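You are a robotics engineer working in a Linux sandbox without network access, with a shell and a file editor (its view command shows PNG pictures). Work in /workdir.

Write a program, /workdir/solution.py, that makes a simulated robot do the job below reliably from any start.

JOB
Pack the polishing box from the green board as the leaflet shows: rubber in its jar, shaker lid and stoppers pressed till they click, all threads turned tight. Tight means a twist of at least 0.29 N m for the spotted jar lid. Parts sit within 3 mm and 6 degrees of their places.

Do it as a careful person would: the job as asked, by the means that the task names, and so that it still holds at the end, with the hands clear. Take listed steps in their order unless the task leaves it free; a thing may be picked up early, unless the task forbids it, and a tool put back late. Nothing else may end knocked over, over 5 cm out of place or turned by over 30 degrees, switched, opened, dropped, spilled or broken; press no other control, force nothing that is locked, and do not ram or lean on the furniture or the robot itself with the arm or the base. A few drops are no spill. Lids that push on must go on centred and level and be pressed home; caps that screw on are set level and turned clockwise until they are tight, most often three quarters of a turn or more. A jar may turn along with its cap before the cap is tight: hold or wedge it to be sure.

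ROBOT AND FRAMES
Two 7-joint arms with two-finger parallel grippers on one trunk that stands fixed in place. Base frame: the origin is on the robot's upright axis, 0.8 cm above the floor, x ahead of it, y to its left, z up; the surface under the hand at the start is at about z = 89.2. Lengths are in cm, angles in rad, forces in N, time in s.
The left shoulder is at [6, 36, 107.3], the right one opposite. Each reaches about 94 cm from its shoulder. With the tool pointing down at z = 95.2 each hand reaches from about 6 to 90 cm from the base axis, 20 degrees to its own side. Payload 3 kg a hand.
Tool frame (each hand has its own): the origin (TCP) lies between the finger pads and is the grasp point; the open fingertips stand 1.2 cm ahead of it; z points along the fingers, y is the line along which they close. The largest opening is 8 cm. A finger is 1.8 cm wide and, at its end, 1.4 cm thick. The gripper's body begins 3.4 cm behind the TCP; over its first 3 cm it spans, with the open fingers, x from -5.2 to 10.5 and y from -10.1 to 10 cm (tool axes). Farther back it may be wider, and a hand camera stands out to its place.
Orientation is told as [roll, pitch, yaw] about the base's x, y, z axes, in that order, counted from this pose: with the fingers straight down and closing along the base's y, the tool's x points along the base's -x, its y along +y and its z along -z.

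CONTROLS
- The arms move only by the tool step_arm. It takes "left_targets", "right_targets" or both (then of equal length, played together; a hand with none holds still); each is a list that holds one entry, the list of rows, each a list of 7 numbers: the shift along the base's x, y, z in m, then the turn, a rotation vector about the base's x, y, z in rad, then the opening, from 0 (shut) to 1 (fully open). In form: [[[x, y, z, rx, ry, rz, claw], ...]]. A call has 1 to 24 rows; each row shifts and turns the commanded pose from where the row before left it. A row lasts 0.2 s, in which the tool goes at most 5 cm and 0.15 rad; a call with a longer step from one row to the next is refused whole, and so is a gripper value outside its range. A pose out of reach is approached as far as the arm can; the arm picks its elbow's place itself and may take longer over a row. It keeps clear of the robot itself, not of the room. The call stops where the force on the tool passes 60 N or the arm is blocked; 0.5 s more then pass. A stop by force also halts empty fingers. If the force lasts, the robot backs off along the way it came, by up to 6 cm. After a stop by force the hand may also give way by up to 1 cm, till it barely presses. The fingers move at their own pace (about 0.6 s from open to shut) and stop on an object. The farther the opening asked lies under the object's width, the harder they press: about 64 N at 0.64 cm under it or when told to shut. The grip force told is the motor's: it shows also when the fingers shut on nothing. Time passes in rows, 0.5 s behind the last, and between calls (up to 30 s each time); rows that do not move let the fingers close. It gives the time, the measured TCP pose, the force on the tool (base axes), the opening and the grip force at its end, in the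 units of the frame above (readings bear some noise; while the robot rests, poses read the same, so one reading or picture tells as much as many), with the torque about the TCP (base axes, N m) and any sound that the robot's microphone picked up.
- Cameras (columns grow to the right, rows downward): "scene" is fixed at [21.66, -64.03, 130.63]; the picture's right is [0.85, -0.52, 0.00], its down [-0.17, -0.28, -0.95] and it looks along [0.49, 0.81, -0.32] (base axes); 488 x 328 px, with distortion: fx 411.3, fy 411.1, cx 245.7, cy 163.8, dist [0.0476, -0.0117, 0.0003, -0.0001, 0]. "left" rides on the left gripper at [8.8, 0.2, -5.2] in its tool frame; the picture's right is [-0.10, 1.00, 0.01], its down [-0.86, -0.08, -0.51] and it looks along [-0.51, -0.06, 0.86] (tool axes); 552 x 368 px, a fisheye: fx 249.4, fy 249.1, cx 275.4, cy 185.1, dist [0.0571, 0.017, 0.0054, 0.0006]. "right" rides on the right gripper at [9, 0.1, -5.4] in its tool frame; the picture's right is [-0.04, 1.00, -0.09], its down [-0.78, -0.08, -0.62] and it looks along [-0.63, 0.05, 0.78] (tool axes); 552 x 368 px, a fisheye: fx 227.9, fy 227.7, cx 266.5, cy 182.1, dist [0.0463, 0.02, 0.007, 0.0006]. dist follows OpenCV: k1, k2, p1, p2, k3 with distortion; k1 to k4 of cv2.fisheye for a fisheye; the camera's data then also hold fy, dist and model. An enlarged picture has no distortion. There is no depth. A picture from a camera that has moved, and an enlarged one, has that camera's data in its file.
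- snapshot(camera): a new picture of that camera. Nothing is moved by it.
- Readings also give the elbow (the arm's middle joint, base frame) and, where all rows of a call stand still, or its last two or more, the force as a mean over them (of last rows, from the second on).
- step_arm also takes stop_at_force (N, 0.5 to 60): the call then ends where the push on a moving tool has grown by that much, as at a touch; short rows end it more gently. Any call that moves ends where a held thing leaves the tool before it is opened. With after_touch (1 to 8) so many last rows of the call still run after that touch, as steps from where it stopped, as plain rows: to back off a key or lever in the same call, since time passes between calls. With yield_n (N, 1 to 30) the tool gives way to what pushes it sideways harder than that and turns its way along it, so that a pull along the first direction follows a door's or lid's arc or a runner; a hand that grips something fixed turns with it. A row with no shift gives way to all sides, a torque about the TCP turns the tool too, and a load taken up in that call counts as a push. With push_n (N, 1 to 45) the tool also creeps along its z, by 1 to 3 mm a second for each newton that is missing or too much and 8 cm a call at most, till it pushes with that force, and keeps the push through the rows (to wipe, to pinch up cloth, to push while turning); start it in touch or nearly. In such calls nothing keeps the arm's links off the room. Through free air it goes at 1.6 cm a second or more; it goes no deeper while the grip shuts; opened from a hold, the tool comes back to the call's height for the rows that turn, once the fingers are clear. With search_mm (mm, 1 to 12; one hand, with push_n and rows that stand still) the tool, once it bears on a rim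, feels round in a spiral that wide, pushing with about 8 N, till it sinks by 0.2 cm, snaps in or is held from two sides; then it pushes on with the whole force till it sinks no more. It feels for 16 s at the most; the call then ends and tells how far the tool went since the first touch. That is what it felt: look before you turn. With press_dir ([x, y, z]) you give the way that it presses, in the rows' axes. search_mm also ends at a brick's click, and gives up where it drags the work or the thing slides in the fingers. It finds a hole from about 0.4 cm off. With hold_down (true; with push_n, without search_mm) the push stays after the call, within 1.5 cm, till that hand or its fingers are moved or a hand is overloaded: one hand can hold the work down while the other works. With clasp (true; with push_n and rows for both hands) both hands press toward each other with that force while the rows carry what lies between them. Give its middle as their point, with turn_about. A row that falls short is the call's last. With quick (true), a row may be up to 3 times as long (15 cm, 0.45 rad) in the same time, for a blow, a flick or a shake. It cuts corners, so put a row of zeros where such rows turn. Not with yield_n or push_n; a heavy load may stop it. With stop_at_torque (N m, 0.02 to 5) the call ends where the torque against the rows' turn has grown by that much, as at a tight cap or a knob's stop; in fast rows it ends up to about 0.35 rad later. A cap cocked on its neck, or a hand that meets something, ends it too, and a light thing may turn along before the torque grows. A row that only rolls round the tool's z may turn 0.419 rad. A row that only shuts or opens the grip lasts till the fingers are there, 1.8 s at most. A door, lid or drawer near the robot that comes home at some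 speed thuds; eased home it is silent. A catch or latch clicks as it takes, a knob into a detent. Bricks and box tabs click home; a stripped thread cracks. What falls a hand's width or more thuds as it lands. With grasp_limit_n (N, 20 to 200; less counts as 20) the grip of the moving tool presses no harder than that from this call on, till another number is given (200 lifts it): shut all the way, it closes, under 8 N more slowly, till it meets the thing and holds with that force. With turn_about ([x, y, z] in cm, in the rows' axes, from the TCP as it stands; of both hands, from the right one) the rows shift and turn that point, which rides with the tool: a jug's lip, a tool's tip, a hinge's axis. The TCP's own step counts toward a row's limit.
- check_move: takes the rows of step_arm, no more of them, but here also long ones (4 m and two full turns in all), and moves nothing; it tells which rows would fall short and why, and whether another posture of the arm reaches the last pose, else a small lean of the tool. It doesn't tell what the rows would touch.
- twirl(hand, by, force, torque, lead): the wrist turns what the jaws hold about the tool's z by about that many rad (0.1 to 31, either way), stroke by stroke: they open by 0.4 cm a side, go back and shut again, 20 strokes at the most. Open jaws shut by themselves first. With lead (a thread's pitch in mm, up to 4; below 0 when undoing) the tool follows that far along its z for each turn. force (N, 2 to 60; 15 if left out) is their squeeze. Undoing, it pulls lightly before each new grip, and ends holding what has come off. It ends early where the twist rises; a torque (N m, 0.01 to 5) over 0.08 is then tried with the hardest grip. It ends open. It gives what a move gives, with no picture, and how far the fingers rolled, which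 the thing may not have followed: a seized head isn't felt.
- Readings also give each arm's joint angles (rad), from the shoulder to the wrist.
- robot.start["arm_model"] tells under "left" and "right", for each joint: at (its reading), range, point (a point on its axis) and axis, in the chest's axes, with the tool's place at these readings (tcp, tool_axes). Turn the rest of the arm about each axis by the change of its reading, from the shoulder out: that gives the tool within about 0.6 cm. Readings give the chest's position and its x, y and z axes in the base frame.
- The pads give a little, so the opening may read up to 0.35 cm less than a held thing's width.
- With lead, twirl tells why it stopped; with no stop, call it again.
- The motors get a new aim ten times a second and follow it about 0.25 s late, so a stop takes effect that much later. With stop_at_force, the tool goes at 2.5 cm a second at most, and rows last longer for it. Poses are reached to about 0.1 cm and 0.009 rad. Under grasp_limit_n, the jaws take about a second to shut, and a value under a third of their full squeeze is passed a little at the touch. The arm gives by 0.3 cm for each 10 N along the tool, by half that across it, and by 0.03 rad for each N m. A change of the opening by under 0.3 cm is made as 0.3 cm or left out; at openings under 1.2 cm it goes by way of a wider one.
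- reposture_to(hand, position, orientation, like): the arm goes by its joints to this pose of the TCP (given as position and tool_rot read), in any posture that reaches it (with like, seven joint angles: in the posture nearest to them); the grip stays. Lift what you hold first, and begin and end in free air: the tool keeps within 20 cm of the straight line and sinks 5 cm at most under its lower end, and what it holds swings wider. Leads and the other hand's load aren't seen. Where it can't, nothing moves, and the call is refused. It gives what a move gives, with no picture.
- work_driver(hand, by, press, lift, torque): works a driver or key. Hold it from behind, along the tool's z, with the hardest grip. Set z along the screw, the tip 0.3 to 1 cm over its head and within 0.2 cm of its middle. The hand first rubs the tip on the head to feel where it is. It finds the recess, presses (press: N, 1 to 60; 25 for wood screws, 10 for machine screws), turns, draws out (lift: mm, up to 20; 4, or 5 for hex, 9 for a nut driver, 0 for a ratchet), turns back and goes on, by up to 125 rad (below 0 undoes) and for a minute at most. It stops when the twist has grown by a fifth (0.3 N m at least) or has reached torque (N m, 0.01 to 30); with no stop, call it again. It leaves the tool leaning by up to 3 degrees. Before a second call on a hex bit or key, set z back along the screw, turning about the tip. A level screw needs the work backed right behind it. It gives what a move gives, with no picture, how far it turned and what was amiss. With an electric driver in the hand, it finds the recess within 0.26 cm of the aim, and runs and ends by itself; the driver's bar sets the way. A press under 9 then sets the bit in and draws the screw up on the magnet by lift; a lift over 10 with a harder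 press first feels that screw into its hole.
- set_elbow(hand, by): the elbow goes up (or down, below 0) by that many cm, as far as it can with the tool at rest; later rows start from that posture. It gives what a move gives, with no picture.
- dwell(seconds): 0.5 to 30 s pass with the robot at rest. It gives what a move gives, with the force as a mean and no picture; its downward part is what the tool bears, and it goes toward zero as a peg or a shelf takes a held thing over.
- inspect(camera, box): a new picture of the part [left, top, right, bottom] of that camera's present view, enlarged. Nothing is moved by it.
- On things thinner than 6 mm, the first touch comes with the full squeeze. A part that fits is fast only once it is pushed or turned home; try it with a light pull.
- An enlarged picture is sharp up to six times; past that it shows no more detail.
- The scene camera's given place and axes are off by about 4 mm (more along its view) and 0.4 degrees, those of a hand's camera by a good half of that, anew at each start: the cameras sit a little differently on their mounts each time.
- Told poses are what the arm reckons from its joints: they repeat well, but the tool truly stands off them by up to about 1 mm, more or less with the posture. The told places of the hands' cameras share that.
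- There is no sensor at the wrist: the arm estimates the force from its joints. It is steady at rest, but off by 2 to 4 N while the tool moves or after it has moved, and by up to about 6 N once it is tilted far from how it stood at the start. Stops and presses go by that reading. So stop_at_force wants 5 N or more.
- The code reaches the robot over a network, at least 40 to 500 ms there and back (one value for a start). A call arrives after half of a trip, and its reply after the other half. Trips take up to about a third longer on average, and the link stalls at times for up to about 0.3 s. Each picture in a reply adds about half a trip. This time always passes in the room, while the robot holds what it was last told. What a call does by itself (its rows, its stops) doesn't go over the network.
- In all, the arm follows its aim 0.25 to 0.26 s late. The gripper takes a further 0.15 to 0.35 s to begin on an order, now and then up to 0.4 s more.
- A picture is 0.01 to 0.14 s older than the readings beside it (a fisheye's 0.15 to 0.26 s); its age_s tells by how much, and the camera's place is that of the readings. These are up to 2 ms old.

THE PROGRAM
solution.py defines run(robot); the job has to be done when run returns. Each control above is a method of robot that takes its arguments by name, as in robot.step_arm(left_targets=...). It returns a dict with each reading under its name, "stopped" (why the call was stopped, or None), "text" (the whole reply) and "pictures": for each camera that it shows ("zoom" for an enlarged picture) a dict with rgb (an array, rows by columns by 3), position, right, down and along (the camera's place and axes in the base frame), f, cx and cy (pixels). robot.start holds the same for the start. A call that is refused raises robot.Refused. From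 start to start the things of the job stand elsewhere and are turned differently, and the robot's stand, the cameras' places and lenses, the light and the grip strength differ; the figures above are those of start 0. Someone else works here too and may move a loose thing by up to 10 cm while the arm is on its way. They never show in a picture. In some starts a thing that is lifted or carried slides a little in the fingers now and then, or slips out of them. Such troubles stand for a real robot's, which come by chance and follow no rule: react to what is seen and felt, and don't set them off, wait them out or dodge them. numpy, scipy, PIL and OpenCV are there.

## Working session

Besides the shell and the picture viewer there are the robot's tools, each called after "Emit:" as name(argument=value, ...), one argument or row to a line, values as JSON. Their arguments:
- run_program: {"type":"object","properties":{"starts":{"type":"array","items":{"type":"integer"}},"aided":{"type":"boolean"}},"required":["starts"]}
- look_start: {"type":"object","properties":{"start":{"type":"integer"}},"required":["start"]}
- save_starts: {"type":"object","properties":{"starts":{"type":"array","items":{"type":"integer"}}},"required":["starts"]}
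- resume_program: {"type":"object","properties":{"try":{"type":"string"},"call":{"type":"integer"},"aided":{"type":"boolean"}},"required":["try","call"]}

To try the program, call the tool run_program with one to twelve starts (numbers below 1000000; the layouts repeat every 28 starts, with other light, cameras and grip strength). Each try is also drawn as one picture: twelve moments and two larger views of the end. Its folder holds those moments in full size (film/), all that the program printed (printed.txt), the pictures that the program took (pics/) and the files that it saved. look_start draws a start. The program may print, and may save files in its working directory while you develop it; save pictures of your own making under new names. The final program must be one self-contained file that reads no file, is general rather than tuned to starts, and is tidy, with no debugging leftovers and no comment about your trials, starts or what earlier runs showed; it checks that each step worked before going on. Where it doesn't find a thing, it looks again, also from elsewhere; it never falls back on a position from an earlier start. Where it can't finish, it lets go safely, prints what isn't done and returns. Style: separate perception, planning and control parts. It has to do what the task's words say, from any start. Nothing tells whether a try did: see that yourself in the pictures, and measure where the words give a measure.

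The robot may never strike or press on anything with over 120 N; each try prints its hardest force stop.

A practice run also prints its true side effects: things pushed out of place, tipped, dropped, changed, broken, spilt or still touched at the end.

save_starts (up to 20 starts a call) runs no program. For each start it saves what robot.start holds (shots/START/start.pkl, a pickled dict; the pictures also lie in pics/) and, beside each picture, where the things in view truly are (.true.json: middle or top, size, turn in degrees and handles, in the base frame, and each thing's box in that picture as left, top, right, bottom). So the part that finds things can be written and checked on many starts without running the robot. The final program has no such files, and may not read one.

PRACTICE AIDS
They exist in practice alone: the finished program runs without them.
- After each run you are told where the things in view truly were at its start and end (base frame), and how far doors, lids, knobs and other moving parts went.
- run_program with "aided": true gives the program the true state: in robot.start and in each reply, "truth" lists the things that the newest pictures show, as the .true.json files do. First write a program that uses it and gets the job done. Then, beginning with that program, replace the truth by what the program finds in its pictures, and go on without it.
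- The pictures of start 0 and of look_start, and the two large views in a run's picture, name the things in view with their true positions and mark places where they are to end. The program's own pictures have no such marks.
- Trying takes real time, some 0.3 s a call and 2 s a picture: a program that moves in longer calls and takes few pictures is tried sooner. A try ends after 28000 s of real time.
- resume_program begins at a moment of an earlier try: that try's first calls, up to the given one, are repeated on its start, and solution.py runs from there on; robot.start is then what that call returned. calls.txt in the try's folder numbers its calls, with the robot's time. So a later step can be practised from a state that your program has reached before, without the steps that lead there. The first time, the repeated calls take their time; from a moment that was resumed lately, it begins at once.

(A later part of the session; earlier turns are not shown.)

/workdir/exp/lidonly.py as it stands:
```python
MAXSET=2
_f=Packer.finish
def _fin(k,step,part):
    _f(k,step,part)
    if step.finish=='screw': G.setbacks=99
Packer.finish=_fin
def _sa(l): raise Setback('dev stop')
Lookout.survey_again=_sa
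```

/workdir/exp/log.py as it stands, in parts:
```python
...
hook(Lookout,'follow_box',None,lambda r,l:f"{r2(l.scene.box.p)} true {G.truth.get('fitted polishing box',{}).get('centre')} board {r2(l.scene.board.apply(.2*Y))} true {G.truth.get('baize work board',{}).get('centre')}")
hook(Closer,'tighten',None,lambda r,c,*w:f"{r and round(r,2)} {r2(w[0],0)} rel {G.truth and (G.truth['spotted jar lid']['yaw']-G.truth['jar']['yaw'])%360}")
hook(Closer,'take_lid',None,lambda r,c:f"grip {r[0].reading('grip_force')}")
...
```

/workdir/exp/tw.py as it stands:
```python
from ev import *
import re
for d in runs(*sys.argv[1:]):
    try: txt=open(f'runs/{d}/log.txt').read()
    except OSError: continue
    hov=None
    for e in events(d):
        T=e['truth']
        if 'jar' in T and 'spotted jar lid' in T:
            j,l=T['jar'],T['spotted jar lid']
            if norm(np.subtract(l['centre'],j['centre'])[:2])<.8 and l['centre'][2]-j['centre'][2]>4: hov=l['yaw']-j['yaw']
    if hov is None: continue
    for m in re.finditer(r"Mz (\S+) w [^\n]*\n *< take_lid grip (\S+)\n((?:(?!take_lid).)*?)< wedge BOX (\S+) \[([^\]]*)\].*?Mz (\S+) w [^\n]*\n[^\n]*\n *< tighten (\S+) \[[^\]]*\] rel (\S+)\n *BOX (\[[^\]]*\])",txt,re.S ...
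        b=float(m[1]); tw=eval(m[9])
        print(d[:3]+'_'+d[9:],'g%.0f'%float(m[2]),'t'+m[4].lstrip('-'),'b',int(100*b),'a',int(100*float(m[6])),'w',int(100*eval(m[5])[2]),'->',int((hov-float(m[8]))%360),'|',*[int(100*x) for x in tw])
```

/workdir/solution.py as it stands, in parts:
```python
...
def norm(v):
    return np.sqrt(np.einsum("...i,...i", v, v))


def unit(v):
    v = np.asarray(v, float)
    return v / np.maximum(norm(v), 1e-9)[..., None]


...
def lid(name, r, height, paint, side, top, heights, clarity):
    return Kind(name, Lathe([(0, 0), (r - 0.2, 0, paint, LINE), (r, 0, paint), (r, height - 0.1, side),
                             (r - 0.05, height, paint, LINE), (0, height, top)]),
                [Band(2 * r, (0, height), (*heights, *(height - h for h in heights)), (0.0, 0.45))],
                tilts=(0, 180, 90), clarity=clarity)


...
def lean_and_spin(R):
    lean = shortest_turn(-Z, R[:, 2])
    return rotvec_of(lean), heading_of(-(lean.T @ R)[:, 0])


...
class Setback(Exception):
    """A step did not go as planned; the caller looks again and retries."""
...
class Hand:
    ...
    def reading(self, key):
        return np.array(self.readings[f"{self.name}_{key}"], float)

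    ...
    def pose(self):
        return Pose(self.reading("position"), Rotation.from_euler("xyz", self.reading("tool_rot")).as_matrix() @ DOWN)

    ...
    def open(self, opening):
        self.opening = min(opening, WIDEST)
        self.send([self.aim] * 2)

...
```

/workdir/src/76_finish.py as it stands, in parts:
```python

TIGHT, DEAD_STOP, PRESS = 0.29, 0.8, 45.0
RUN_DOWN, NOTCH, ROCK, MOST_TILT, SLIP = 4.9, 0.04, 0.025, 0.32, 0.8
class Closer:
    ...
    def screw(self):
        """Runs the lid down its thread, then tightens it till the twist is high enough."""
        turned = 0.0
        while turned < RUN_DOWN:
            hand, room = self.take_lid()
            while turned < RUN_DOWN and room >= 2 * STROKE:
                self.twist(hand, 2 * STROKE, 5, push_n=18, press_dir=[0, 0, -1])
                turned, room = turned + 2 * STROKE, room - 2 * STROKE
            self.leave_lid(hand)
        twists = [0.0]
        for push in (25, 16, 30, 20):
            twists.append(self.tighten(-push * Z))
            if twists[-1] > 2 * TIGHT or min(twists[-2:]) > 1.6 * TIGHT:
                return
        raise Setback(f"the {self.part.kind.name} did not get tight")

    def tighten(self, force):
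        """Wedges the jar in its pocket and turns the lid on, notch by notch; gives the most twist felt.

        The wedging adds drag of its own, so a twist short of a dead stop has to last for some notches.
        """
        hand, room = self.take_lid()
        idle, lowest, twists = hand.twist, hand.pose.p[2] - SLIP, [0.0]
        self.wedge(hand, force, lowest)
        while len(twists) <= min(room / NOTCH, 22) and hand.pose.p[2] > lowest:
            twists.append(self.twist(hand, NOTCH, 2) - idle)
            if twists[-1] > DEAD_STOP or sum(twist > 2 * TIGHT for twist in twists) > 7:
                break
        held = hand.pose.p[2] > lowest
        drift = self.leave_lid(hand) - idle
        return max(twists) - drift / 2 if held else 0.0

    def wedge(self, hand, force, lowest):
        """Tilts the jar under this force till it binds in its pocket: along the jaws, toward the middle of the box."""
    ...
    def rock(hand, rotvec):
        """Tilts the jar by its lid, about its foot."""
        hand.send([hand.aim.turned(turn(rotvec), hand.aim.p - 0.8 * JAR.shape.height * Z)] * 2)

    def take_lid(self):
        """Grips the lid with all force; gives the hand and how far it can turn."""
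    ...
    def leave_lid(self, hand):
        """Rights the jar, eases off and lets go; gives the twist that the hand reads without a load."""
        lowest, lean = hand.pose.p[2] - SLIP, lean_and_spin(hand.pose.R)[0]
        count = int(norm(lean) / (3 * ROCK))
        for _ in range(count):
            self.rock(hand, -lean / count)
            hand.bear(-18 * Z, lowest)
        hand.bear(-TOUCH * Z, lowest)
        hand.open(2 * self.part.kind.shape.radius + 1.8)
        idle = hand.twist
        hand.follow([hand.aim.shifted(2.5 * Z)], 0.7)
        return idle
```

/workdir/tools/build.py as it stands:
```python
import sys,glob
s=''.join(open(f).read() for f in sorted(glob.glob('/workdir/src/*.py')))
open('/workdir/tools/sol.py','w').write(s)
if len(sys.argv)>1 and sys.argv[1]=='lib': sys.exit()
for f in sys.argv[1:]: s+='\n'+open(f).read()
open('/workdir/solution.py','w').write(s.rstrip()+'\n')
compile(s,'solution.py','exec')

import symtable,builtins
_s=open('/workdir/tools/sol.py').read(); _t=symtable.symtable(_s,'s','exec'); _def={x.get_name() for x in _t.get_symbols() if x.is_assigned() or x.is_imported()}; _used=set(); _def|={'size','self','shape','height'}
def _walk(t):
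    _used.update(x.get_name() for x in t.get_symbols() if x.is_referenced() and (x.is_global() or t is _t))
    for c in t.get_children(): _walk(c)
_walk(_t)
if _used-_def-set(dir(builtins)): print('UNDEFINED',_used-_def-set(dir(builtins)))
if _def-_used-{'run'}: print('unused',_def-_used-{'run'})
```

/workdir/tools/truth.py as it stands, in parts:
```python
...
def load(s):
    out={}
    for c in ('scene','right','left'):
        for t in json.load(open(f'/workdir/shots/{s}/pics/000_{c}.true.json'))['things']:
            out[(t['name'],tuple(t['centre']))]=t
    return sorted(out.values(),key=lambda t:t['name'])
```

```bash
cd /workdir && cat tools/ed.py | head -20; cat > /tmp/e.py <<'E'
from ed import *
f='src/76_finish.py'
s=open(f).read()
def rep(a,b):
    global s
    assert s.count(a)==1,a
    s=s.replace(a,b)
rep('''        twists = [0.0]
        for push in (25, 16, 30, 20):
            twists.append(self.tighten(-push * Z))
            if twists[-1] > 2 * TIGHT or min(twists[-2:]) > 1.6 * TIGHT:
                return
        raise Setback(f"the {self.part.kind.name} did not get tight")

    def tighten(self, force):
''','''        twists = itertools.chain([0.0], map(self.tighten, (25, 16, 30, 20)))
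        tight = any(twist > 2 * TIGHT or min(last, twist) > 1.6 * TIGHT for last, twist in itertools.pairwise(twists))
        self.square_jar()
        if not tight:
            raise Setback(f"the {self.part.kind.name} did not get tight")

    def square_jar(self):
        """Stands a jar that may still be wedged upright in its pocket, by one more grip on its lid."""
        self.leave_lid(self.take_lid()[0])

    def tighten(self, push):
''')
rep('''        self.wedge(hand, force, lowest)
''','''        self.wedge(hand, -min(push, PAD_FRICTION * hand.reading("grip_force")) * Z, lowest)
''')
rep("TIGHT, DEAD_STOP, PRESS = 0.29, 0.8, 45.0","TIGHT, DEAD_STOP, PRESS, PAD_FRICTION = 0.29, 0.8, 45.0, 0.65")
rep('''        """Rights the jar, eases off and lets go; gives the twist that the hand reads without a load."""
        lowest, lean = hand.pose.p[2] - SLIP, lean_and_spin(hand.pose.R)[0]
        count = int(norm(lean) / (3 * ROCK))
        for _ in range(count):
            self.rock(hand, -lean / count)
''','''        """Rights the jar, eases off and lets go; gives the twist that the hand reads without a load.

        The lid may have slipped between the pads, so the jar is upright when the hand is back over its pocket.
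        """
        lowest, lean = hand.pose.p[2] - SLIP, lean_and_spin(hand.pose.R)[0]
        for _ in range(int(norm(lean) / (2 * ROCK))):
            if (hand.pose.p - self.part.pose.p) @ np.cross(unit(lean), Z) < 0.35:
                break
            self.rock(hand, -2 * ROCK * unit(lean))
''')
open(f,'w').write(s)
E
./py /tmp/e.py && ./py tools/build.py exp/log.py exp/lidonly.py && ./py -c "import ast;ast.parse(open('solution.py').read())" && awk 'length>120' src/*.py | wc -l; grep -n -A8 "^def lean_and_spin" src/*.py; sed -n 140,339p src/40_parts.py
```

```text
def sub(path,*pairs):
    path='/workdir/'+path; s=open(path).read()
    for a,b in zip(pairs[::2],pairs[1::2]):
        assert s.count(a)==1,(path,s.count(a),a)
        s=s.replace(a,b)
    open(path,'w').write(s)
def between(path,a,b,new):
    path='/workdir/'+path; s=open(path).read(); i=s.index(a); j=s.index(b,i+1) if b else len(s)
    open(path,'w').write(s[:i]+new+s[j:])
0
src/50_arm.py:11:def lean_and_spin(R):
src/50_arm.py-12-    lean = shortest_turn(-Z, R[:, 2])
src/50_arm.py-13-    return rotvec_of(lean), heading_of(-(lean.T @ R)[:, 0])
src/50_arm.py-14-
src/50_arm.py-15-
src/50_arm.py-16-@dataclass
src/50_arm.py-17-class Postures:
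src/50_arm.py-18-    """Where an arm's joints lie for a batch of tool poses, and how awkward each pose is."""
src/50_arm.py-19-    wrist: np.ndarray
    def footings(self):
        """Points that a part can stand on; near a step in the ground, on both of its levels."""
        places = grid(steps(-56, 56, 0.35), steps(-38, 32, 0.35))
        floors = [(BOARD, TABLE, places[~BOARD.covers(1.08 * places)])]
        floors += [(area, area.height, places[area.covers(places - np.sign(places - area.centre))])
                   for area in (BOARD, *RACKS, INSET)]
        spots = np.vstack([self.scene.frame(area).apply(np.insert(these, 2, z, 1)) for area, z, these in floors])
        if self.scene.leaflet is not None:
            spots = spots[~LEAFLET.contains(self.scene.leaflet.local(spots + Z))]
        return spots[np.sum([view.frames(spots + Z) for view in self.views], 0) >= min(2, len(self.views))]

    @cached_property
    def marks(self):
        """For each view, how much of the part's paints, and of unexplained edges, lies round each pixel."""
        def around(image, size):
            window = (int(size) | 1,) * 2
            return cv2.blur(cv2.blur(image.astype(np.float32), window), window).clip(0)

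        maps, extent = [], norm(self.look.skin[self.look.dabs].std(0))
        known = np.vstack([part.pose.apply(part.kind.look.skin) for part in self.scene.others(self.part)] + [-Z])
        for view in self.views:
            free = 1 - view.stencil(known, 0.3)
            edges = edge_map(view, 1).max(0) / 255 * free * (1 - cv2.dilate(fixed_edges(view, self.scene), disc(1)))
            paints = [around(paint_map(view, paint) * free, 1.8 * extent * view.scale) + 0.005
                      for paint in set(self.look.paints[self.look.dabs])]
            maps.append(np.sqrt(np.max(paints, 0) * np.min(paints, 0)).clip(0, 0.3)
                        * around(edges ** 2, 1.8 * extent * view.scale).clip(0, 0.08))
        return maps

    def headings(self, rest):
        """The headings worth trying for the part when it rests so."""
        if isinstance(self.look, Brick):
            return np.arange(12) * np.pi / 12
        return [0] if abs(rest[2, 2]) > 0.99 else steps(0, 2 * np.pi, min(1.2 / self.look.reach, 0.5))[1:]

    def guesses(self, rest, spots):
        """The best rough pose in each patch of the ground, likeliest patch first, with its votes."""
        centres = spots + self.kind.shape.lift(rest) * Z
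        middles = centres + (self.look.skin[self.look.dabs].mean(0) @ rest[2]) * Z
        seen = np.array([view.frames(middles) for view in self.views])
        marks = np.array([sample(marks, view.project(middles)) for view, marks in zip(self.views, self.marks)])
        hints = (marks ** 0.25 * seen).sum(0) / (seen.sum(0) + 0.5)
        likely = np.argsort(-hints)[:np.sum(hints > 0.5 * hints.max())]
        while len(likely):
            patch = (abs(centres[likely] - centres[likely[0]]) < (3.5 if len(self.headings(rest)) == 1 else 2.2)).all(1)
            yield self.best_guess(rest, centres[likely[patch]])
            likely = likely[~patch]

    def best_guess(self, rest, centres):
        """The votes and the rough pose for the part resting so, with its middle at one of these neighbouring points."""
        poses = [Pose(centres[0], turn(heading * Z) @ rest) for heading in self.headings(rest)]
        votes = np.array([self.votes(pose, centres - centres[0]) for pose in poses])
        which, where = np.unravel_index(votes.argmax(), votes.shape)
        return votes.max(), Pose(centres[where], poses[which].R)

    def seat_guesses(self):
        """The part standing in each hole, and seated or lying on each of its hosts, with the votes for that."""
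        middle = self.kind.shape.height / 2
        poses = [self.scene.frame(hole) * Pose([*hole.centre, hole.height + middle]) for hole in HOLES]
        for pose in poses + [self.scene.box * step.place for step in self.hosted]:
            yield self.votes(pose, np.zeros((1, 3)))[0], pose
        for step, rest in itertools.product(self.hosted, self.kind.rests):
            top = next(done.top for done in self.scene.done if done.kind is step.host)
            offsets = grid(steps(-0.7, 0.7, 0.35), steps(-0.7, 0.7, 0.35), [self.kind.shape.lift(rest)])
            yield self.best_guess(rest, self.scene.box.apply(offsets + [*top.centre, top.height]))

    @cached_property
    def hosted(self):
        """The open steps that put such a part on one that is packed."""
        hosts = [step.kind for step in self.scene.done]
        return [step for step in self.scene.pending(STEPS) if step.kind is self.kind and step.host in hosts]

    def votes(self, pose, shifts):
        """A quick, lenient match for each shift of the pose."""
        votes = [np.zeros(len(shifts))]
        for view in self.views:
            if view.frames(pose.p):
                points, tangents = self.look.outline(pose.local(view.pose.p), 0.14 * self.look.reach)
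                votes.append(edge_votes(view, pose.apply(points), tangents @ pose.R.T, shifts, 0.25)
                             * np.sqrt(self.paint_votes(view, pose, shifts)))
        return np.sum(votes, 0) / (len(votes) - 0.7)

    def refine(self, pose):
        """The match and exact pose near this one: resting flat, or aslant over a step in the ground."""
        loose = (1, 1, 0.6, 0.3, 0.3, 0.3)
        slants = [self.fit(pose, loose, reaches=(0.6, 0.5, 0.4, 0.3, 0.2, 0.15, 0.1))]
        flats = [self.fit(self.laid_flat(start), (1, 1, 0.03, 0.002, 0.002, 0.3)) for start in (pose, slants[0])]
        skin = slants[0].apply(self.kind.shape.skin[::10])
        ground = self.scene.ground(skin)
        uneven = np.ptp(ground) > 0.1
        if uneven:
            uphill = unit((ground - ground.mean()) @ skin * [1, 1, 0])
            slants.append(self.fit(Pose(slants[0].p, turn(0.35 * np.cross(uphill, Z)) @ flats[1].R), loose))
        scored = [(self.match(pose) * (1.0 if self.is_stable(pose) else 0.75), pose) for pose in flats]
        scored += [(self.match(pose) * (0.9 if uneven and self.is_stable(pose) else 0.7), pose) for pose in slants]
        score, pose = max(scored, key=lambda pair: pair[0])
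        return score, self.way_round(pose) if self.kind is JAR and abs(pose.axis[2]) < 0.5 else pose

    def way_round(self, pose):
        """The jar's red ring looks the same from both ends; the faint outline of its glass tells how it lies."""
        def glass(pose, view):
            points, tangents = JAR.shape.outline(pose.local(view.pose.p), 0.25)
            weights = edge_equations(view, pose.apply(points), tangents @ pose.R.T, 1.5 + 0.12 * view.scale)[2]
            return np.mean(weights * self.shown(view, pose.apply(points)))

        twin = pose * Pose(2 * JAR.look.skin.mean(0), turn(np.pi * X))
        return max(pose, twin, key=lambda choice: sum(glass(choice, view) for view in self.views))

    def recheck(self):
        """The part's exact pose, from views taken on the way to it; None if it has gone from its spot."""
        known = self.part.pose
        clear = [view for view in self.views if self.outline(view, known)[2] > 0.25]
        if not clear:
            return known
        score, pose = self.refine(known)
        if len(clear) > 1:
            rival = Finder(self.scene, self.part, clear).search()
            score, pose = rival if rival[0] > score + 0.12 else (score, pose)
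        latest = Finder(self.scene, self.part, clear[-1:], True).match(pose)
        return pose if min(score, 1.5 * latest) > FAINT and pose.is_near(known, 1.5, np.pi) else None

    def shows_down(self, depth, least=LIKELY):
        """Whether the views show the part down in its seat, not missing or caught on the rim, by depth higher."""
        pose = self.part.pose
        if self.kind.soft:
            return np.mean([self.paint_votes(view, pose, np.zeros((1, 3))) for view in self.views]) > 0.3
        play = (0.1, 0.1, 0.1, 0.02, 0.02, 0.02)
        seated, caught = (self.match(self.fit(pose.shifted(rise * Z), play)) for rise in (0, depth))
        return seated > max(caught, least)

    def in_hand(self, held, bumped):
        """The part's pose in the frame of the tool that holds it.

        It may have slid or swung from held, the more likely so if it has bumped into something.
        """
        tool = self.views[0].tool
        if self.kind.soft or (not bumped and self.outline(self.views[0], tool * held)[2] < 0.3):
            return held
        fits = [(max(self.match(tool * held), FAINT - 0.1) + (0 if bumped else 0.15), tool * held)]
        for slide in (0, 0.4, 0.8, -0.4):
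            pose = self.fit((tool * held).shifted(-slide * Z), (0.003, 0.003, 0.2, 0.001, 0.001, 0.001))
            fits.append((self.match(pose) - 0.1 * abs(slide), pose))
        for swings, slides, give in (((0,), (0, 0.5), 0.004), ((-0.2, 0, 0.2), (0, 0.6), 0.1),
                                     ((-0.9, -0.65, -0.4, 0.4, 0.65, 0.9), (0.3,), 0.1)):
            if max(score for score, _ in fits) < 0.9:
                for swing, slide in itertools.product(swings, slides):
                    guess = (tool * held.turned(turn(swing * Y), PAD_MIDDLE * Z)).shifted(-slide * Z)
                    pose = self.fit(guess, (0.15, 0.05, 0.15, 0.004, give, 0.004), tool.R)
                    fits.append((self.match(pose) - 0.15 - 0.1 * (abs(swing) + slide) - give / 2, pose))
        return tool.inverse() * max(fits, key=lambda fit: fit[0])[1]

    def is_hosted(self, pose):
        return any(self.scene.is_seated(step, pose) for step in self.hosted)

    def is_stable(self, pose):
        """Whether the part rests on its host, or on the ground all round its middle without sinking into it."""
        if self.is_hosted(pose):
            return True
        skin = pose.apply(self.kind.shape.skin[::3])
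        outward = 0.2 * unit((skin - pose.p) * [1, 1, 0])
        grounds = np.array([self.scene.ground(skin + shift) for shift in (-outward, outward)])
        feet = skin[skin[:, 2] < grounds.max(0) + 0.22] - pose.p
        return (len(feet) > 0 and (skin[:, 2] < grounds.min(0) - 0.3).mean() < 0.01
                and (feet @ level(np.arange(16) * np.pi / 8).T).max(0).min() > -0.15)

    def laid_flat(self, pose):
        """The nearest pose in which the part rests on level ground or on its host."""
        shape, up = self.kind.shape, pose.R[2]
        if isinstance(shape, Brick):
            ups = np.vstack([np.eye(3), -np.eye(3)])
        else:
            ups = np.array([rest[2, 2] * Z + norm(rest[2, :2]) * unit(up * [1, 1, 0]) for rest in self.kind.rests])
        axes = shortest_turn(pose.R @ ups[(ups @ up).argmax()], Z) @ pose.R
        if self.is_hosted(pose):
            return Pose(pose.p, axes)
        heights = np.unique(self.scene.ground(pose.apply(shape.skin[::20]))) + shape.lift(axes)
        return Pose([*pose.p[:2], heights[abs(heights - pose.p[2]).argmin()]], axes)

    def has_room(self, pose):
        """Whether the part can lie so without reaching into the box or another thing."""
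        points = pose.apply(0.8 * self.kind.shape.skin[::20])
        taken = points[:, 2] < self.scene.ground(points) - 1.2
        for shape, other in self.scene.solids(self.part):
            taken |= shape.contains(other.local(points))
        return taken.mean() < 0.08 or self.is_hosted(pose)


def sighted_place(scene, seat, view):
    """The seat's pose as this view shows the box, which takes a view from well above, or the part that it lies on."""
    if seat.step is None:
        return seat.pose
    box, match = fit_frame(scene, scene.box, box_edges(scene, 0.15), view)
    steep = scene.box.local(view.pose.p)[2] > DECK + (12 if seat.step.host else 5)
    place = (box if steep and match > 0.4 else scene.box) * seat.step.place
    for host in (part for part in scene.parts if part.kind is seat.step.host):
        finder = Finder(scene, host, [view], True)
        pose = finder.fit(Pose([*place.p[:2], host.pose.p[2]], host.pose.R), (0.08, 0.08, 0.01, 0.001, 0.001, 0.001))
        if finder.match(pose) > LIKELY and norm((pose.p - place.p)[:2]) < 0.28:
            place = Pose([*pose.p[:2], place.p[2]], place.R)
    return place
```

Emit:
run_program(
  starts=[199,190,106,170,99,172,133,120],
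  aided=true,
)

```text
start 199: the program ran to its end; ended at 473 s after 235 calls; force stops 0; side effects: the hand isn't clear of pb lid; picture: runs/060_start199/film.png
truly, at the start (base frame, cm): stone polish bottle middle [66.4, -21.8, 96.8], turned -93.0 degrees; stone spirit bottle middle [65.6, -41.9, 92.7], turned -18.0 degrees; stone oil bottle middle [41.4, -16.3, 92.4], turned 70.0 degrees; small rubber jar middle [72.6, 16.2, 95.3], turned 136.0 degrees; small polishing rubber middle [76.8, 29.3, 93.5], turned 159.0 degrees; pumice shaker middle [63.2, 14.2, 94.1], turned -28.0 degrees; short polish brush middle [66.8, 23.9, 98.2], turned -63.0 degrees; shellac stick middle [59.6, -21.5, 92.6], turned 12.0 degrees; small cork block middle [60.6, -26.5, 94.1], turned 172.0 degrees; cork stopper middle [52.5, -22.9, 93.4], turned 143.0 degrees; cork stopper middle [53.7, -19.1, 93.4], turned -114.0 degrees; cork stopper middle [52.2, -28.4, 93.0], turned 47.0 degrees; spotted jar lid middle [88.8, 21.3, 92.1], turned 44.0 degrees; shaker lid middle [69.2, 31.1, 91.3], turned 178.0 degrees; fitted polishing box middle [67.8, -3.1, 94.4], turned -107.0 degrees; checked polishing rubber middle [86.1, 32.4, 93.0]
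truly, at the end (base frame, cm): stone polish bottle middle [66.4, -21.9, 96.8], turned -93.0 degrees; stone spirit bottle middle [65.6, -41.9, 92.7], turned -18.0 degrees; stone oil bottle middle [41.4, -16.3, 92.4], turned 70.0 degrees; small rubber jar middle [65.9, 4.9, 97.5], turned 64.0 degrees; small polishing rubber middle [65.7, 5.0, 97.3], turned 50.0 degrees; pumice shaker middle [63.3, 14.1, 94.1], turned -28.0 degrees; short polish brush middle [66.9, 23.9, 98.2], turned -63.0 degrees; shellac stick middle [59.7, -21.5, 92.6], turned -6.0 degrees; small cork block middle [60.6, -26.6, 94.1], turned 171.0 degrees; cork stopper middle [52.5, -23.0, 93.4], turned 142.0 degrees; cork stopper middle [53.7, -19.1, 93.4], turned -114.0 degrees; cork stopper middle [52.3, -28.4, 93.0], turned 47.0 degrees; spotted jar lid middle [65.9, 4.9, 100.6], turned -53.0 degrees; shaker lid middle [69.2, 31.1, 91.3], turned 178.0 degrees; fitted polishing box middle [67.6, -3.0, 94.4], turned -106.0 degrees; baize work board middle [68.0, -3.1, 92.6], turned -107.0 degrees
^^^
  File "solution.py", line 2770, in r2
    def r2(v,d=2): return [round(float(x),d)+0 for x in v]
                                                        ^
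TypeError: 'int' object is not iterable

start 190: the program ran to its end; ended at 355 s after 202 calls; force stops 0; side effects: the hand isn't clear of pb jar; picture: runs/060_start190/film.png
truly, at the start (base frame, cm): stone polish bottle middle [73.6, -15.8, 96.3], turned -1.0 degrees; stone spirit bottle middle [68.6, -27.0, 96.3], turned 120.0 degrees; stone oil bottle middle [41.5, -8.3, 91.9], turned -109.0 degrees; small rubber jar middle [78.9, 18.5, 94.8], turned 118.0 degrees; small polishing rubber middle [72.6, 27.6, 94.1], turned -26.0 degrees; pumice shaker middle [66.5, 22.2, 93.6], turned -151.0 degrees; short polish brush middle [67.3, 29.5, 97.7], turned -111.0 degrees; shellac stick middle [58.4, -15.5, 92.0], turned 140.0 degrees; small cork block middle [59.2, -24.6, 93.6], turned -95.0 degrees; cork stopper middle [45.7, -22.0, 91.3], turned 57.0 degrees; cork stopper middle [50.3, -28.3, 91.3], turned -101.0 degrees; cork stopper middle [53.3, -3.9, 92.5], turned -32.0 degrees; spotted jar lid middle [91.5, 30.2, 90.9], turned -89.0 degrees; shaker lid middle [78.4, 39.9, 90.7], turned -66.0 degrees; fitted polishing box middle [68.1, 2.6, 93.9], turned -107.0 degrees; baize work board middle [68.3, 2.5, 92.1], turned -107.0 degrees
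truly, at the end (base frame, cm): stone polish bottle middle [73.6, -15.9, 96.3], turned -1.0 degrees; stone spirit bottle middle [68.7, -27.0, 96.3], turned 120.0 degrees; stone oil bottle middle [41.5, -8.3, 91.9], turned -109.0 degrees; small rubber jar middle [66.6, 10.4, 97.0], turned 53.0 degrees; small polishing rubber middle [66.5, 10.2, 96.7], turned -164.0 degrees; pumice shaker middle [66.6, 22.2, 93.6], turned -151.0 degrees; short polish brush middle [67.3, 29.5, 97.7], turned -111.0 degrees; shellac stick middle [58.5, -15.6, 92.0], turned 127.0 degrees; small cork block middle [59.3, -24.6, 93.6], turned -95.0 degrees; cork stopper middle [45.7, -22.0, 91.3], turned 57.0 degrees; cork stopper middle [50.3, -28.3, 91.3], turned -101.0 degrees; cork stopper middle [53.4, -3.9, 92.5], turned -32.0 degrees; spotted jar lid middle [66.6, 10.4, 100.0], turned -38.0 degrees; shaker lid middle [78.4, 39.9, 90.7], turned -66.0 degrees; fitted polishing box middle [68.2, 2.5, 93.9], turned -107.0 degrees; baize work board middle [68.4, 2.5, 92.1], turned -107.0 degrees
^^^
  File "solution.py", line 2770, in r2
    def r2(v,d=2): return [round(float(x),d)+0 for x in v]
                                                        ^
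TypeError: 'int' object is not iterable

start 106: the program ran to its end; ended at 427 s after 206 calls; force stops 0; side effects: the hand isn't clear of pb jar; picture: runs/060_start106/film.png
truly, at the start (base frame, cm): stone polish bottle middle [73.6, -15.8, 96.3], turned -1.0 degrees; stone spirit bottle middle [68.6, -27.0, 96.3], turned 120.0 degrees; stone oil bottle middle [43.1, -9.0, 91.9], turned -106.0 degrees; small rubber jar middle [78.9, 18.5, 94.8], turned 118.0 degrees; small polishing rubber middle [72.6, 27.6, 94.1], turned -26.0 degrees; pumice shaker middle [66.5, 22.2, 93.6], turned -151.0 degrees; short polish brush middle [67.3, 29.5, 97.7], turned -111.0 degrees; shellac stick middle [58.4, -15.5, 92.0], turned 140.0 degrees; small cork block middle [59.2, -24.6, 93.6], turned -95.0 degrees; cork stopper middle [45.7, -22.0, 91.3], turned 57.0 degrees; cork stopper middle [50.9, -25.4, 91.2], turned -25.0 degrees; cork stopper middle [53.3, -3.9, 92.5], turned -32.0 degrees; spotted jar lid middle [91.5, 30.2, 90.9], turned -89.0 degrees; shaker lid middle [78.4, 39.9, 90.7], turned -66.0 degrees; fitted polishing box middle [68.1, 2.6, 93.9], turned -107.0 degrees; baize work board middle [68.3, 2.5, 92.1], turned -107.0 degrees
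truly, at the end (base frame, cm): stone polish bottle middle [73.6, -15.9, 96.3], turned -1.0 degrees; stone spirit bottle middle [68.7, -27.0, 96.3], turned 120.0 degrees; stone oil bottle middle [43.1, -9.0, 91.9], turned -106.0 degrees; small rubber jar middle [66.8, 10.5, 97.0], turned 28.0 degrees; small polishing rubber middle [66.7, 10.5, 96.7], turned 173.0 degrees; pumice shaker middle [66.6, 22.2, 93.6], turned -151.0 degrees; short polish brush middle [67.3, 29.5, 97.7], turned -111.0 degrees; shellac stick middle [58.5, -15.6, 92.0], turned 118.0 degrees; small cork block middle [59.3, -24.6, 93.6], turned -95.0 degrees; cork stopper middle [45.7, -22.0, 91.3], turned 57.0 degrees; cork stopper middle [50.9, -25.4, 91.2], turned -25.0 degrees; cork stopper middle [53.4, -3.9, 92.5], turned -32.0 degrees; spotted jar lid middle [66.8, 10.5, 100.1], turned -35.0 degrees; shaker lid middle [78.4, 39.9, 90.7], turned -66.0 degrees; fitted polishing box middle [68.2, 2.5, 93.9], turned -107.0 degrees; baize work board middle [68.4, 2.5, 92.1], turned -107.0 degrees
^^^
  File "solution.py", line 2770, in r2
    def r2(v,d=2): return [round(float(x),d)+0 for x in v]
                                                        ^
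TypeError: 'int' object is not iterable

start 170: the program ran to its end; ended at 312 s after 186 calls; force stops 0; side effects: the hand isn't clear of pb lid; picture: runs/060_start170/film.png
truly, at the start (base frame, cm): stone polish bottle middle [69.3, -22.0, 95.5], turned 177.0 degrees; stone spirit bottle middle [65.9, -29.1, 95.5], turned -49.0 degrees; stone oil bottle middle [61.7, -18.7, 95.5], turned -52.0 degrees; small rubber jar middle [67.9, 34.5, 92.8], turned -18.0 degrees; small polishing rubber middle [63.6, 23.0, 93.4], turned 85.0 degrees; pumice shaker middle [68.4, 15.3, 92.8], turned 127.0 degrees; short polish brush middle [59.1, 29.3, 96.8], turned -38.0 degrees; shellac stick middle [55.9, -17.2, 91.3], turned 128.0 degrees; small cork block middle [49.7, -29.3, 92.4], turned -121.0 degrees; cork stopper middle [55.4, -25.6, 91.7], turned 69.0 degrees; cork stopper middle [45.8, -14.1, 90.5], turned -105.0 degrees; cork stopper middle [48.5, -5.0, 90.5], turned -42.0 degrees; spotted jar lid middle [72.0, 24.1, 91.3], turned -118.0 degrees; shaker lid middle [82.7, 26.5, 90.6], turned -98.0 degrees; fitted polishing box middle [63.6, -0.1, 93.1], turned -100.0 degrees; baize work board middle [63.8, -0.1, 91.3], turned -100.0 degrees
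truly, at the end (base frame, cm): stone polish bottle middle [69.4, -22.0, 95.5], turned 177.0 degrees; stone spirit bottle middle [65.9, -29.1, 95.5], turned -49.0 degrees; stone oil bottle middle [61.8, -18.7, 95.5], turned -52.0 degrees; small rubber jar middle [61.1, 7.6, 96.2], turned -99.0 degrees; small polishing rubber middle [60.9, 7.6, 96.0], turned 42.0 degrees; pumice shaker middle [68.4, 15.3, 92.8], turned 127.0 degrees; short polish brush middle [59.2, 29.3, 96.8], turned -38.0 degrees; shellac stick middle [55.9, -17.3, 91.3], turned 126.0 degrees; small cork block middle [49.7, -29.3, 92.4], turned -121.0 degrees; cork stopper middle [55.4, -25.6, 91.7], turned 69.0 degrees; cork stopper middle [45.8, -14.1, 90.5], turned -105.0 degrees; cork stopper middle [48.5, -5.0, 90.5], turned -42.0 degrees; spotted jar lid middle [61.1, 7.6, 99.3], turned -79.0 degrees; shaker lid middle [82.8, 26.4, 90.6], turned -98.0 degrees; fitted polishing box middle [63.6, -0.1, 93.1], turned -100.0 degrees; baize work board middle [63.8, -0.2, 91.3], turned -100.0 degrees
^^^
  File "solution.py", line 2770, in r2
    def r2(v,d=2): return [round(float(x),d)+0 for x in v]
                                                        ^
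TypeError: 'int' object is not iterable

start 99: the program ran to its end; ended at 431 s after 215 calls; force stops 0; side effects: the hand isn't clear of pb jar; picture: runs/060_start99/film.png
truly, at the start (base frame, cm): stone polish bottle middle [75.5, -6.1, 95.9], turned 136.0 degrees; stone spirit bottle middle [74.6, -13.3, 95.9], turned 16.0 degrees; stone oil bottle middle [70.1, -3.3, 95.9], turned -142.0 degrees; small rubber jar middle [90.2, 33.9, 94.4], turned 12.0 degrees; small polishing rubber middle [77.6, 42.5, 93.7], turned -58.0 degrees; pumice shaker middle [71.2, 32.7, 93.2], turned -123.0 degrees; short polish brush middle [72.7, 41.0, 97.3], turned -58.0 degrees; shellac stick middle [66.1, -4.8, 91.6], turned 134.0 degrees; small cork block middle [66.7, -18.2, 91.1], turned 13.0 degrees; cork stopper middle [57.0, -12.5, 90.9], turned 78.0 degrees; cork stopper middle [58.8, 6.4, 92.1], turned 67.0 degrees; cork stopper middle [54.5, -1.0, 90.9], turned -177.0 degrees; spotted jar lid middle [82.5, 35.1, 91.7], turned -86.0 degrees; shaker lid middle [98.7, 38.6, 90.3], turned -6.0 degrees; fitted polishing box middle [74.1, 14.1, 93.5], turned -106.0 degrees; baize work board middle [74.3, 14.0, 91.7], turned -106.0 degrees
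truly, at the end (base frame, cm): stone polish bottle middle [75.6, -6.1, 95.9], turned 136.0 degrees; stone spirit bottle middle [74.7, -13.3, 95.9], turned 16.0 degrees; stone oil bottle middle [70.1, -3.3, 95.9], turned -142.0 degrees; small rubber jar middle [72.4, 22.0, 96.6], turned 39.0 degrees; small polishing rubber middle [72.5, 22.1, 96.3], turned -131.0 degrees; pumice shaker middle [71.2, 32.7, 93.2], turned -123.0 degrees; short polish brush middle [72.7, 41.0, 97.3], turned -58.0 degrees; shellac stick middle [66.1, -4.8, 91.6], turned 109.0 degrees; small cork block middle [66.7, -18.2, 91.1], turned 13.0 degrees; cork stopper middle [57.0, -12.5, 90.9], turned 78.0 degrees; cork stopper middle [58.9, 6.4, 92.1], turned 67.0 degrees; cork stopper middle [54.5, -1.0, 90.9], turned -177.0 degrees; spotted jar lid middle [72.4, 22.0, 99.6], turned -157.0 degrees; shaker lid middle [98.7, 38.6, 90.3], turned -6.0 degrees; fitted polishing box middle [74.2, 14.1, 93.5], turned -106.0 degrees; baize work board middle [74.3, 14.0, 91.7], turned -106.0 degrees
^^^
  File "solution.py", line 2770, in r2
    def r2(v,d=2): return [round(float(x),d)+0 for x in v]
                                                        ^
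TypeError: 'int' object is not iterable

start 172: the program ran to its end; ended at 522 s after 265 calls; force stops 0; side effects: the hand isn't clear of pb jar; picture: runs/060_start172/film.png
truly, at the start (base frame, cm): stone polish bottle middle [81.9, -32.6, 95.6], turned 116.0 degrees; stone spirit bottle middle [97.4, -42.1, 91.5], turned 61.0 degrees; stone oil bottle middle [76.1, -29.0, 95.6], turned -77.0 degrees; small rubber jar middle [65.4, 24.7, 92.9], turned 169.0 degrees; small polishing rubber middle [79.5, 27.3, 91.2], turned -10.0 degrees; pumice shaker middle [62.2, 5.0, 92.9], turned -126.0 degrees; short polish brush middle [56.0, 15.8, 96.9], turned 59.0 degrees; shellac stick middle [70.9, -27.0, 91.3], turned 100.0 degrees; small cork block middle [76.7, -40.1, 92.4], turned -90.0 degrees; cork stopper middle [58.2, -27.2, 90.6], turned 24.0 degrees; cork stopper middle [66.6, -44.9, 90.6], turned -65.0 degrees; cork stopper middle [61.7, -31.7, 90.6], turned -37.0 degrees; spotted jar lid middle [67.4, 13.9, 91.4], turned 148.0 degrees; shaker lid middle [77.2, 16.1, 91.2], turned -60.0 degrees; checked polishing rubber middle [70.9, 30.3, 91.7]; polish dish middle [64.7, 40.6, 91.2], turned -68.0 degrees
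truly, at the end (base frame, cm): stone polish bottle middle [81.9, -32.6, 95.6], turned 116.0 degrees; stone spirit bottle middle [97.4, -42.1, 91.5], turned 61.0 degrees; stone oil bottle middle [76.1, -29.1, 95.6], turned -77.0 degrees; small rubber jar middle [66.3, -3.3, 96.3], turned 22.0 degrees; small polishing rubber middle [66.4, -3.2, 96.0], turned 47.0 degrees; pumice shaker middle [62.2, 5.0, 92.9], turned -126.0 degrees; short polish brush middle [56.0, 15.7, 96.9], turned 59.0 degrees; shellac stick middle [70.9, -27.1, 91.3], turned 86.0 degrees; small cork block middle [76.7, -40.2, 92.4], turned -90.0 degrees; cork stopper middle [58.2, -27.2, 90.6], turned 24.0 degrees; cork stopper middle [66.6, -44.9, 90.6], turned -65.0 degrees; cork stopper middle [61.7, -31.7, 90.6], turned -37.0 degrees; spotted jar lid middle [66.3, -3.3, 99.3], turned 170.0 degrees; shaker lid middle [77.2, 16.1, 91.2], turned -60.0 degrees; fitted polishing box middle [71.5, -9.6, 93.2], turned -79.0 degrees; baize work board middle [71.7, -9.6, 91.4], turned -79.0 degrees
^^^
  File "solution.py", line 2770, in r2
    def r2(v,d=2): return [round(float(x),d)+0 for x in v]
                                                        ^
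TypeError: 'int' object is not iterable

start 133: the program ran to its end; ended at 369 s after 182 calls; force stops 0; side effects: the hand isn't clear of pb lid; picture: runs/060_start133/film.png
truly, at the start (base frame, cm): stone polish bottle middle [63.1, -29.5, 95.6], turned -124.0 degrees; stone spirit bottle middle [55.8, -35.7, 95.6], turned -170.0 degrees; stone oil bottle middle [55.5, -29.5, 95.6], turned -83.0 degrees; small rubber jar middle [78.8, 2.1, 94.1], turned 96.0 degrees; small polishing rubber middle [65.8, 8.7, 93.5], turned 39.0 degrees; pumice shaker middle [76.0, 21.3, 91.7], turned 76.0 degrees; short polish brush middle [67.3, 15.7, 97.0], turned 143.0 degrees; shellac stick middle [50.8, -23.7, 91.4], turned 125.0 degrees; small cork block middle [49.5, -35.5, 92.9], turned 52.0 degrees; cork stopper middle [44.5, -17.9, 91.8], turned -177.0 degrees; cork stopper middle [40.6, -34.0, 90.5], turned -44.0 degrees; cork stopper middle [35.5, -27.0, 90.6], turned -118.0 degrees; spotted jar lid middle [74.0, 11.7, 91.4], turned -85.0 degrees; shaker lid middle [87.4, 5.3, 91.0], turned 69.0 degrees; checked polishing rubber middle [88.0, 19.5, 91.8]; polish dish middle [92.1, 32.0, 91.3], turned -131.0 degrees
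truly, at the end (base frame, cm): stone polish bottle middle [63.1, -29.5, 95.6], turned -124.0 degrees; stone spirit bottle middle [55.8, -35.7, 95.6], turned -170.0 degrees; stone oil bottle middle [55.5, -29.5, 95.6], turned -83.0 degrees; small rubber jar middle [62.4, -2.5, 96.3], turned -55.0 degrees; small polishing rubber middle [62.5, -2.3, 96.1], turned 28.0 degrees; pumice shaker middle [76.0, 21.3, 91.7], turned 76.0 degrees; short polish brush middle [67.3, 15.7, 97.0], turned 143.0 degrees; shellac stick middle [50.8, -23.6, 91.4], turned 68.0 degrees; small cork block middle [49.5, -35.5, 92.9], turned 52.0 degrees; cork stopper middle [44.5, -17.8, 91.8], turned -177.0 degrees; cork stopper middle [40.6, -34.0, 90.5], turned -44.0 degrees; cork stopper middle [35.5, -27.0, 90.6], turned -118.0 degrees; spotted jar lid middle [62.4, -2.5, 99.4], turned 3.0 degrees; shaker lid middle [87.5, 5.2, 91.0], turned 70.0 degrees; fitted polishing box middle [62.0, -10.8, 93.2], turned -120.0 degrees; baize work board middle [62.2, -10.9, 91.4], turned -120.0 degrees
^^^
  File "solution.py", line 2770, in r2
    def r2(v,d=2): return [round(float(x),d)+0 for x in v]
                                                        ^
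TypeError: 'int' object is not iterable

start 120: the program ran to its end; ended at 346 s after 192 calls; force stops 0; side effects: the hand isn't clear of pb lid; picture: runs/060_start120/film.png
truly, at the start (base frame, cm): stone polish bottle middle [67.2, -15.0, 95.9], turned 127.0 degrees; stone spirit bottle middle [66.6, -25.9, 95.9], turned 118.0 degrees; stone oil bottle middle [47.5, -18.6, 95.9], turned -129.0 degrees; small rubber jar middle [71.9, 26.8, 94.4], turned -76.0 degrees; small polishing rubber middle [88.7, 29.9, 92.5], turned -57.0 degrees; pumice shaker middle [64.3, 21.9, 93.2], turned -23.0 degrees; short polish brush middle [65.1, 32.5, 97.3], turned -55.0 degrees; shellac stick middle [55.7, -12.8, 91.7], turned 114.0 degrees; small cork block middle [57.1, -21.0, 93.2], turned 98.0 degrees; cork stopper middle [60.3, -15.5, 92.1], turned 180.0 degrees; cork stopper middle [40.6, -18.3, 90.9], turned 162.0 degrees; cork stopper middle [45.0, -7.5, 90.9], turned -35.0 degrees; spotted jar lid middle [73.3, 35.5, 91.2], turned -43.0 degrees; shaker lid middle [80.1, 26.1, 91.6], turned -36.0 degrees; fitted polishing box middle [64.6, 5.5, 93.5], turned -110.0 degrees; baize work board middle [64.8, 5.4, 91.7], turned -110.0 degrees
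truly, at the end (base frame, cm): stone polish bottle middle [67.2, -15.0, 95.9], turned 127.0 degrees; stone spirit bottle middle [66.6, -25.9, 95.9], turned 118.0 degrees; stone oil bottle middle [47.5, -18.6, 95.9], turned -129.0 degrees; small rubber jar middle [63.6, 13.7, 96.6], turned -178.0 degrees; small polishing rubber middle [63.5, 13.6, 96.3], turned 100.0 degrees; pumice shaker middle [64.4, 21.9, 93.2], turned -24.0 degrees; short polish brush middle [65.1, 32.5, 97.3], turned -55.0 degrees; shellac stick middle [55.8, -12.8, 91.7], turned 104.0 degrees; small cork block middle [57.1, -21.0, 93.2], turned 98.0 degrees; cork stopper middle [60.3, -15.5, 92.1], turned 180.0 degrees; cork stopper middle [40.6, -18.3, 90.9], turned 162.0 degrees; cork stopper middle [45.0, -7.5, 90.9], turned -35.0 degrees; spotted jar lid middle [63.6, 13.7, 99.7], turned 62.0 degrees; shaker lid middle [80.1, 26.1, 91.6], turned -36.0 degrees; fitted polishing box middle [64.6, 5.5, 93.5], turned -110.0 degrees; baize work board middle [64.8, 5.4, 91.7], turned -110.0 degrees
^^^
  File "solution.py", line 2770, in r2
    def r2(v,d=2): return [round(float(x),d)+0 for x in v]
                                                        ^
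TypeError: 'int' object is not iterable
```

```bash
cd /workdir && cp bak/final_v3.py solution.py && r=$(ls runs | tail -1 | cut -c1-3) && ./py exp/tw.py $r | cut -c1-140; grep -H -E "< screw|! screw|PRINT Look|< follow_box" runs/${r}_*/log.txt | cut -c6-150
```

```text
060_start199/log.txt: < follow_box [67.35, -2.86, 91.99] true [67.5, -2.9, 94.4] board [67.77, -3.05, 91.99] true [68.0, -3.1, 92.6]
```

```bash
cd /workdir && sed -i 's/{r2(w\[0\],0)} rel/[{w[0]}] rel/' exp/log.py && grep -n "hook(Closer,'tighten'" exp/log.py | cut -c1-120; grep -n -E "PRINT|! " runs/060_*/log.txt | cut -c1-160 | grep -v "\^^^"; for s in 199 106 172; do echo == $s; awk '/< wedge/{p=1} p' runs/060_start$s/log.txt | grep -E "^ +[0-9]+ |wedge" | sed -E 's/rubber@[^t]*t[0-9.]+//; s/spotted jar lid/lid/; s/fitted polishing //; s/ SW.*//; s/\.0([],])/\1/g; s/^ +[0-9]+ [0-9]+s//' | cut -c1-170 | (head -1; tail -11); done
```

```text
88:hook(Closer,'tighten',None,lambda r,c,*w:f"{r and round(r,2)} [{w[0]}] rel {G.truth and (G.truth['spotted jar lid']['
runs/060_start172/log.txt:104:   ! take the rubber has shifted
runs/060_start172/log.txt:105:  ! run the rubber has shifted
runs/060_start172/log.txt:106: PRINT Planning anew: the rubber has shifted.
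runs/060_start172/log.txt:121:   ! take the rubber has shifted
runs/060_start172/log.txt:122:  ! run the rubber has shifted
runs/060_start172/log.txt:123: PRINT Planning anew: the rubber has shifted.
runs/060_start172/log.txt:131:   ! take the rubber has shifted
runs/060_start172/log.txt:132:  ! run the rubber has shifted
runs/060_start172/log.txt:133: PRINT Planning anew: the rubber has shifted.
== 199
   < wedge BOX -17 [-0.36, -0.38, 0.23] [1, -1, 17] [66.83, 4.58, 101.86]
== 106
   < wedge BOX -18 [-0.03, -0.19, -0.17] [-2, 0, 20] [67.16, 10.09, 100.84]
== 172
   < wedge BOX -15 [-0.01, -0.6, -0.04] [-1, 1, 22] [67.35, -3.86, 100.57]
```

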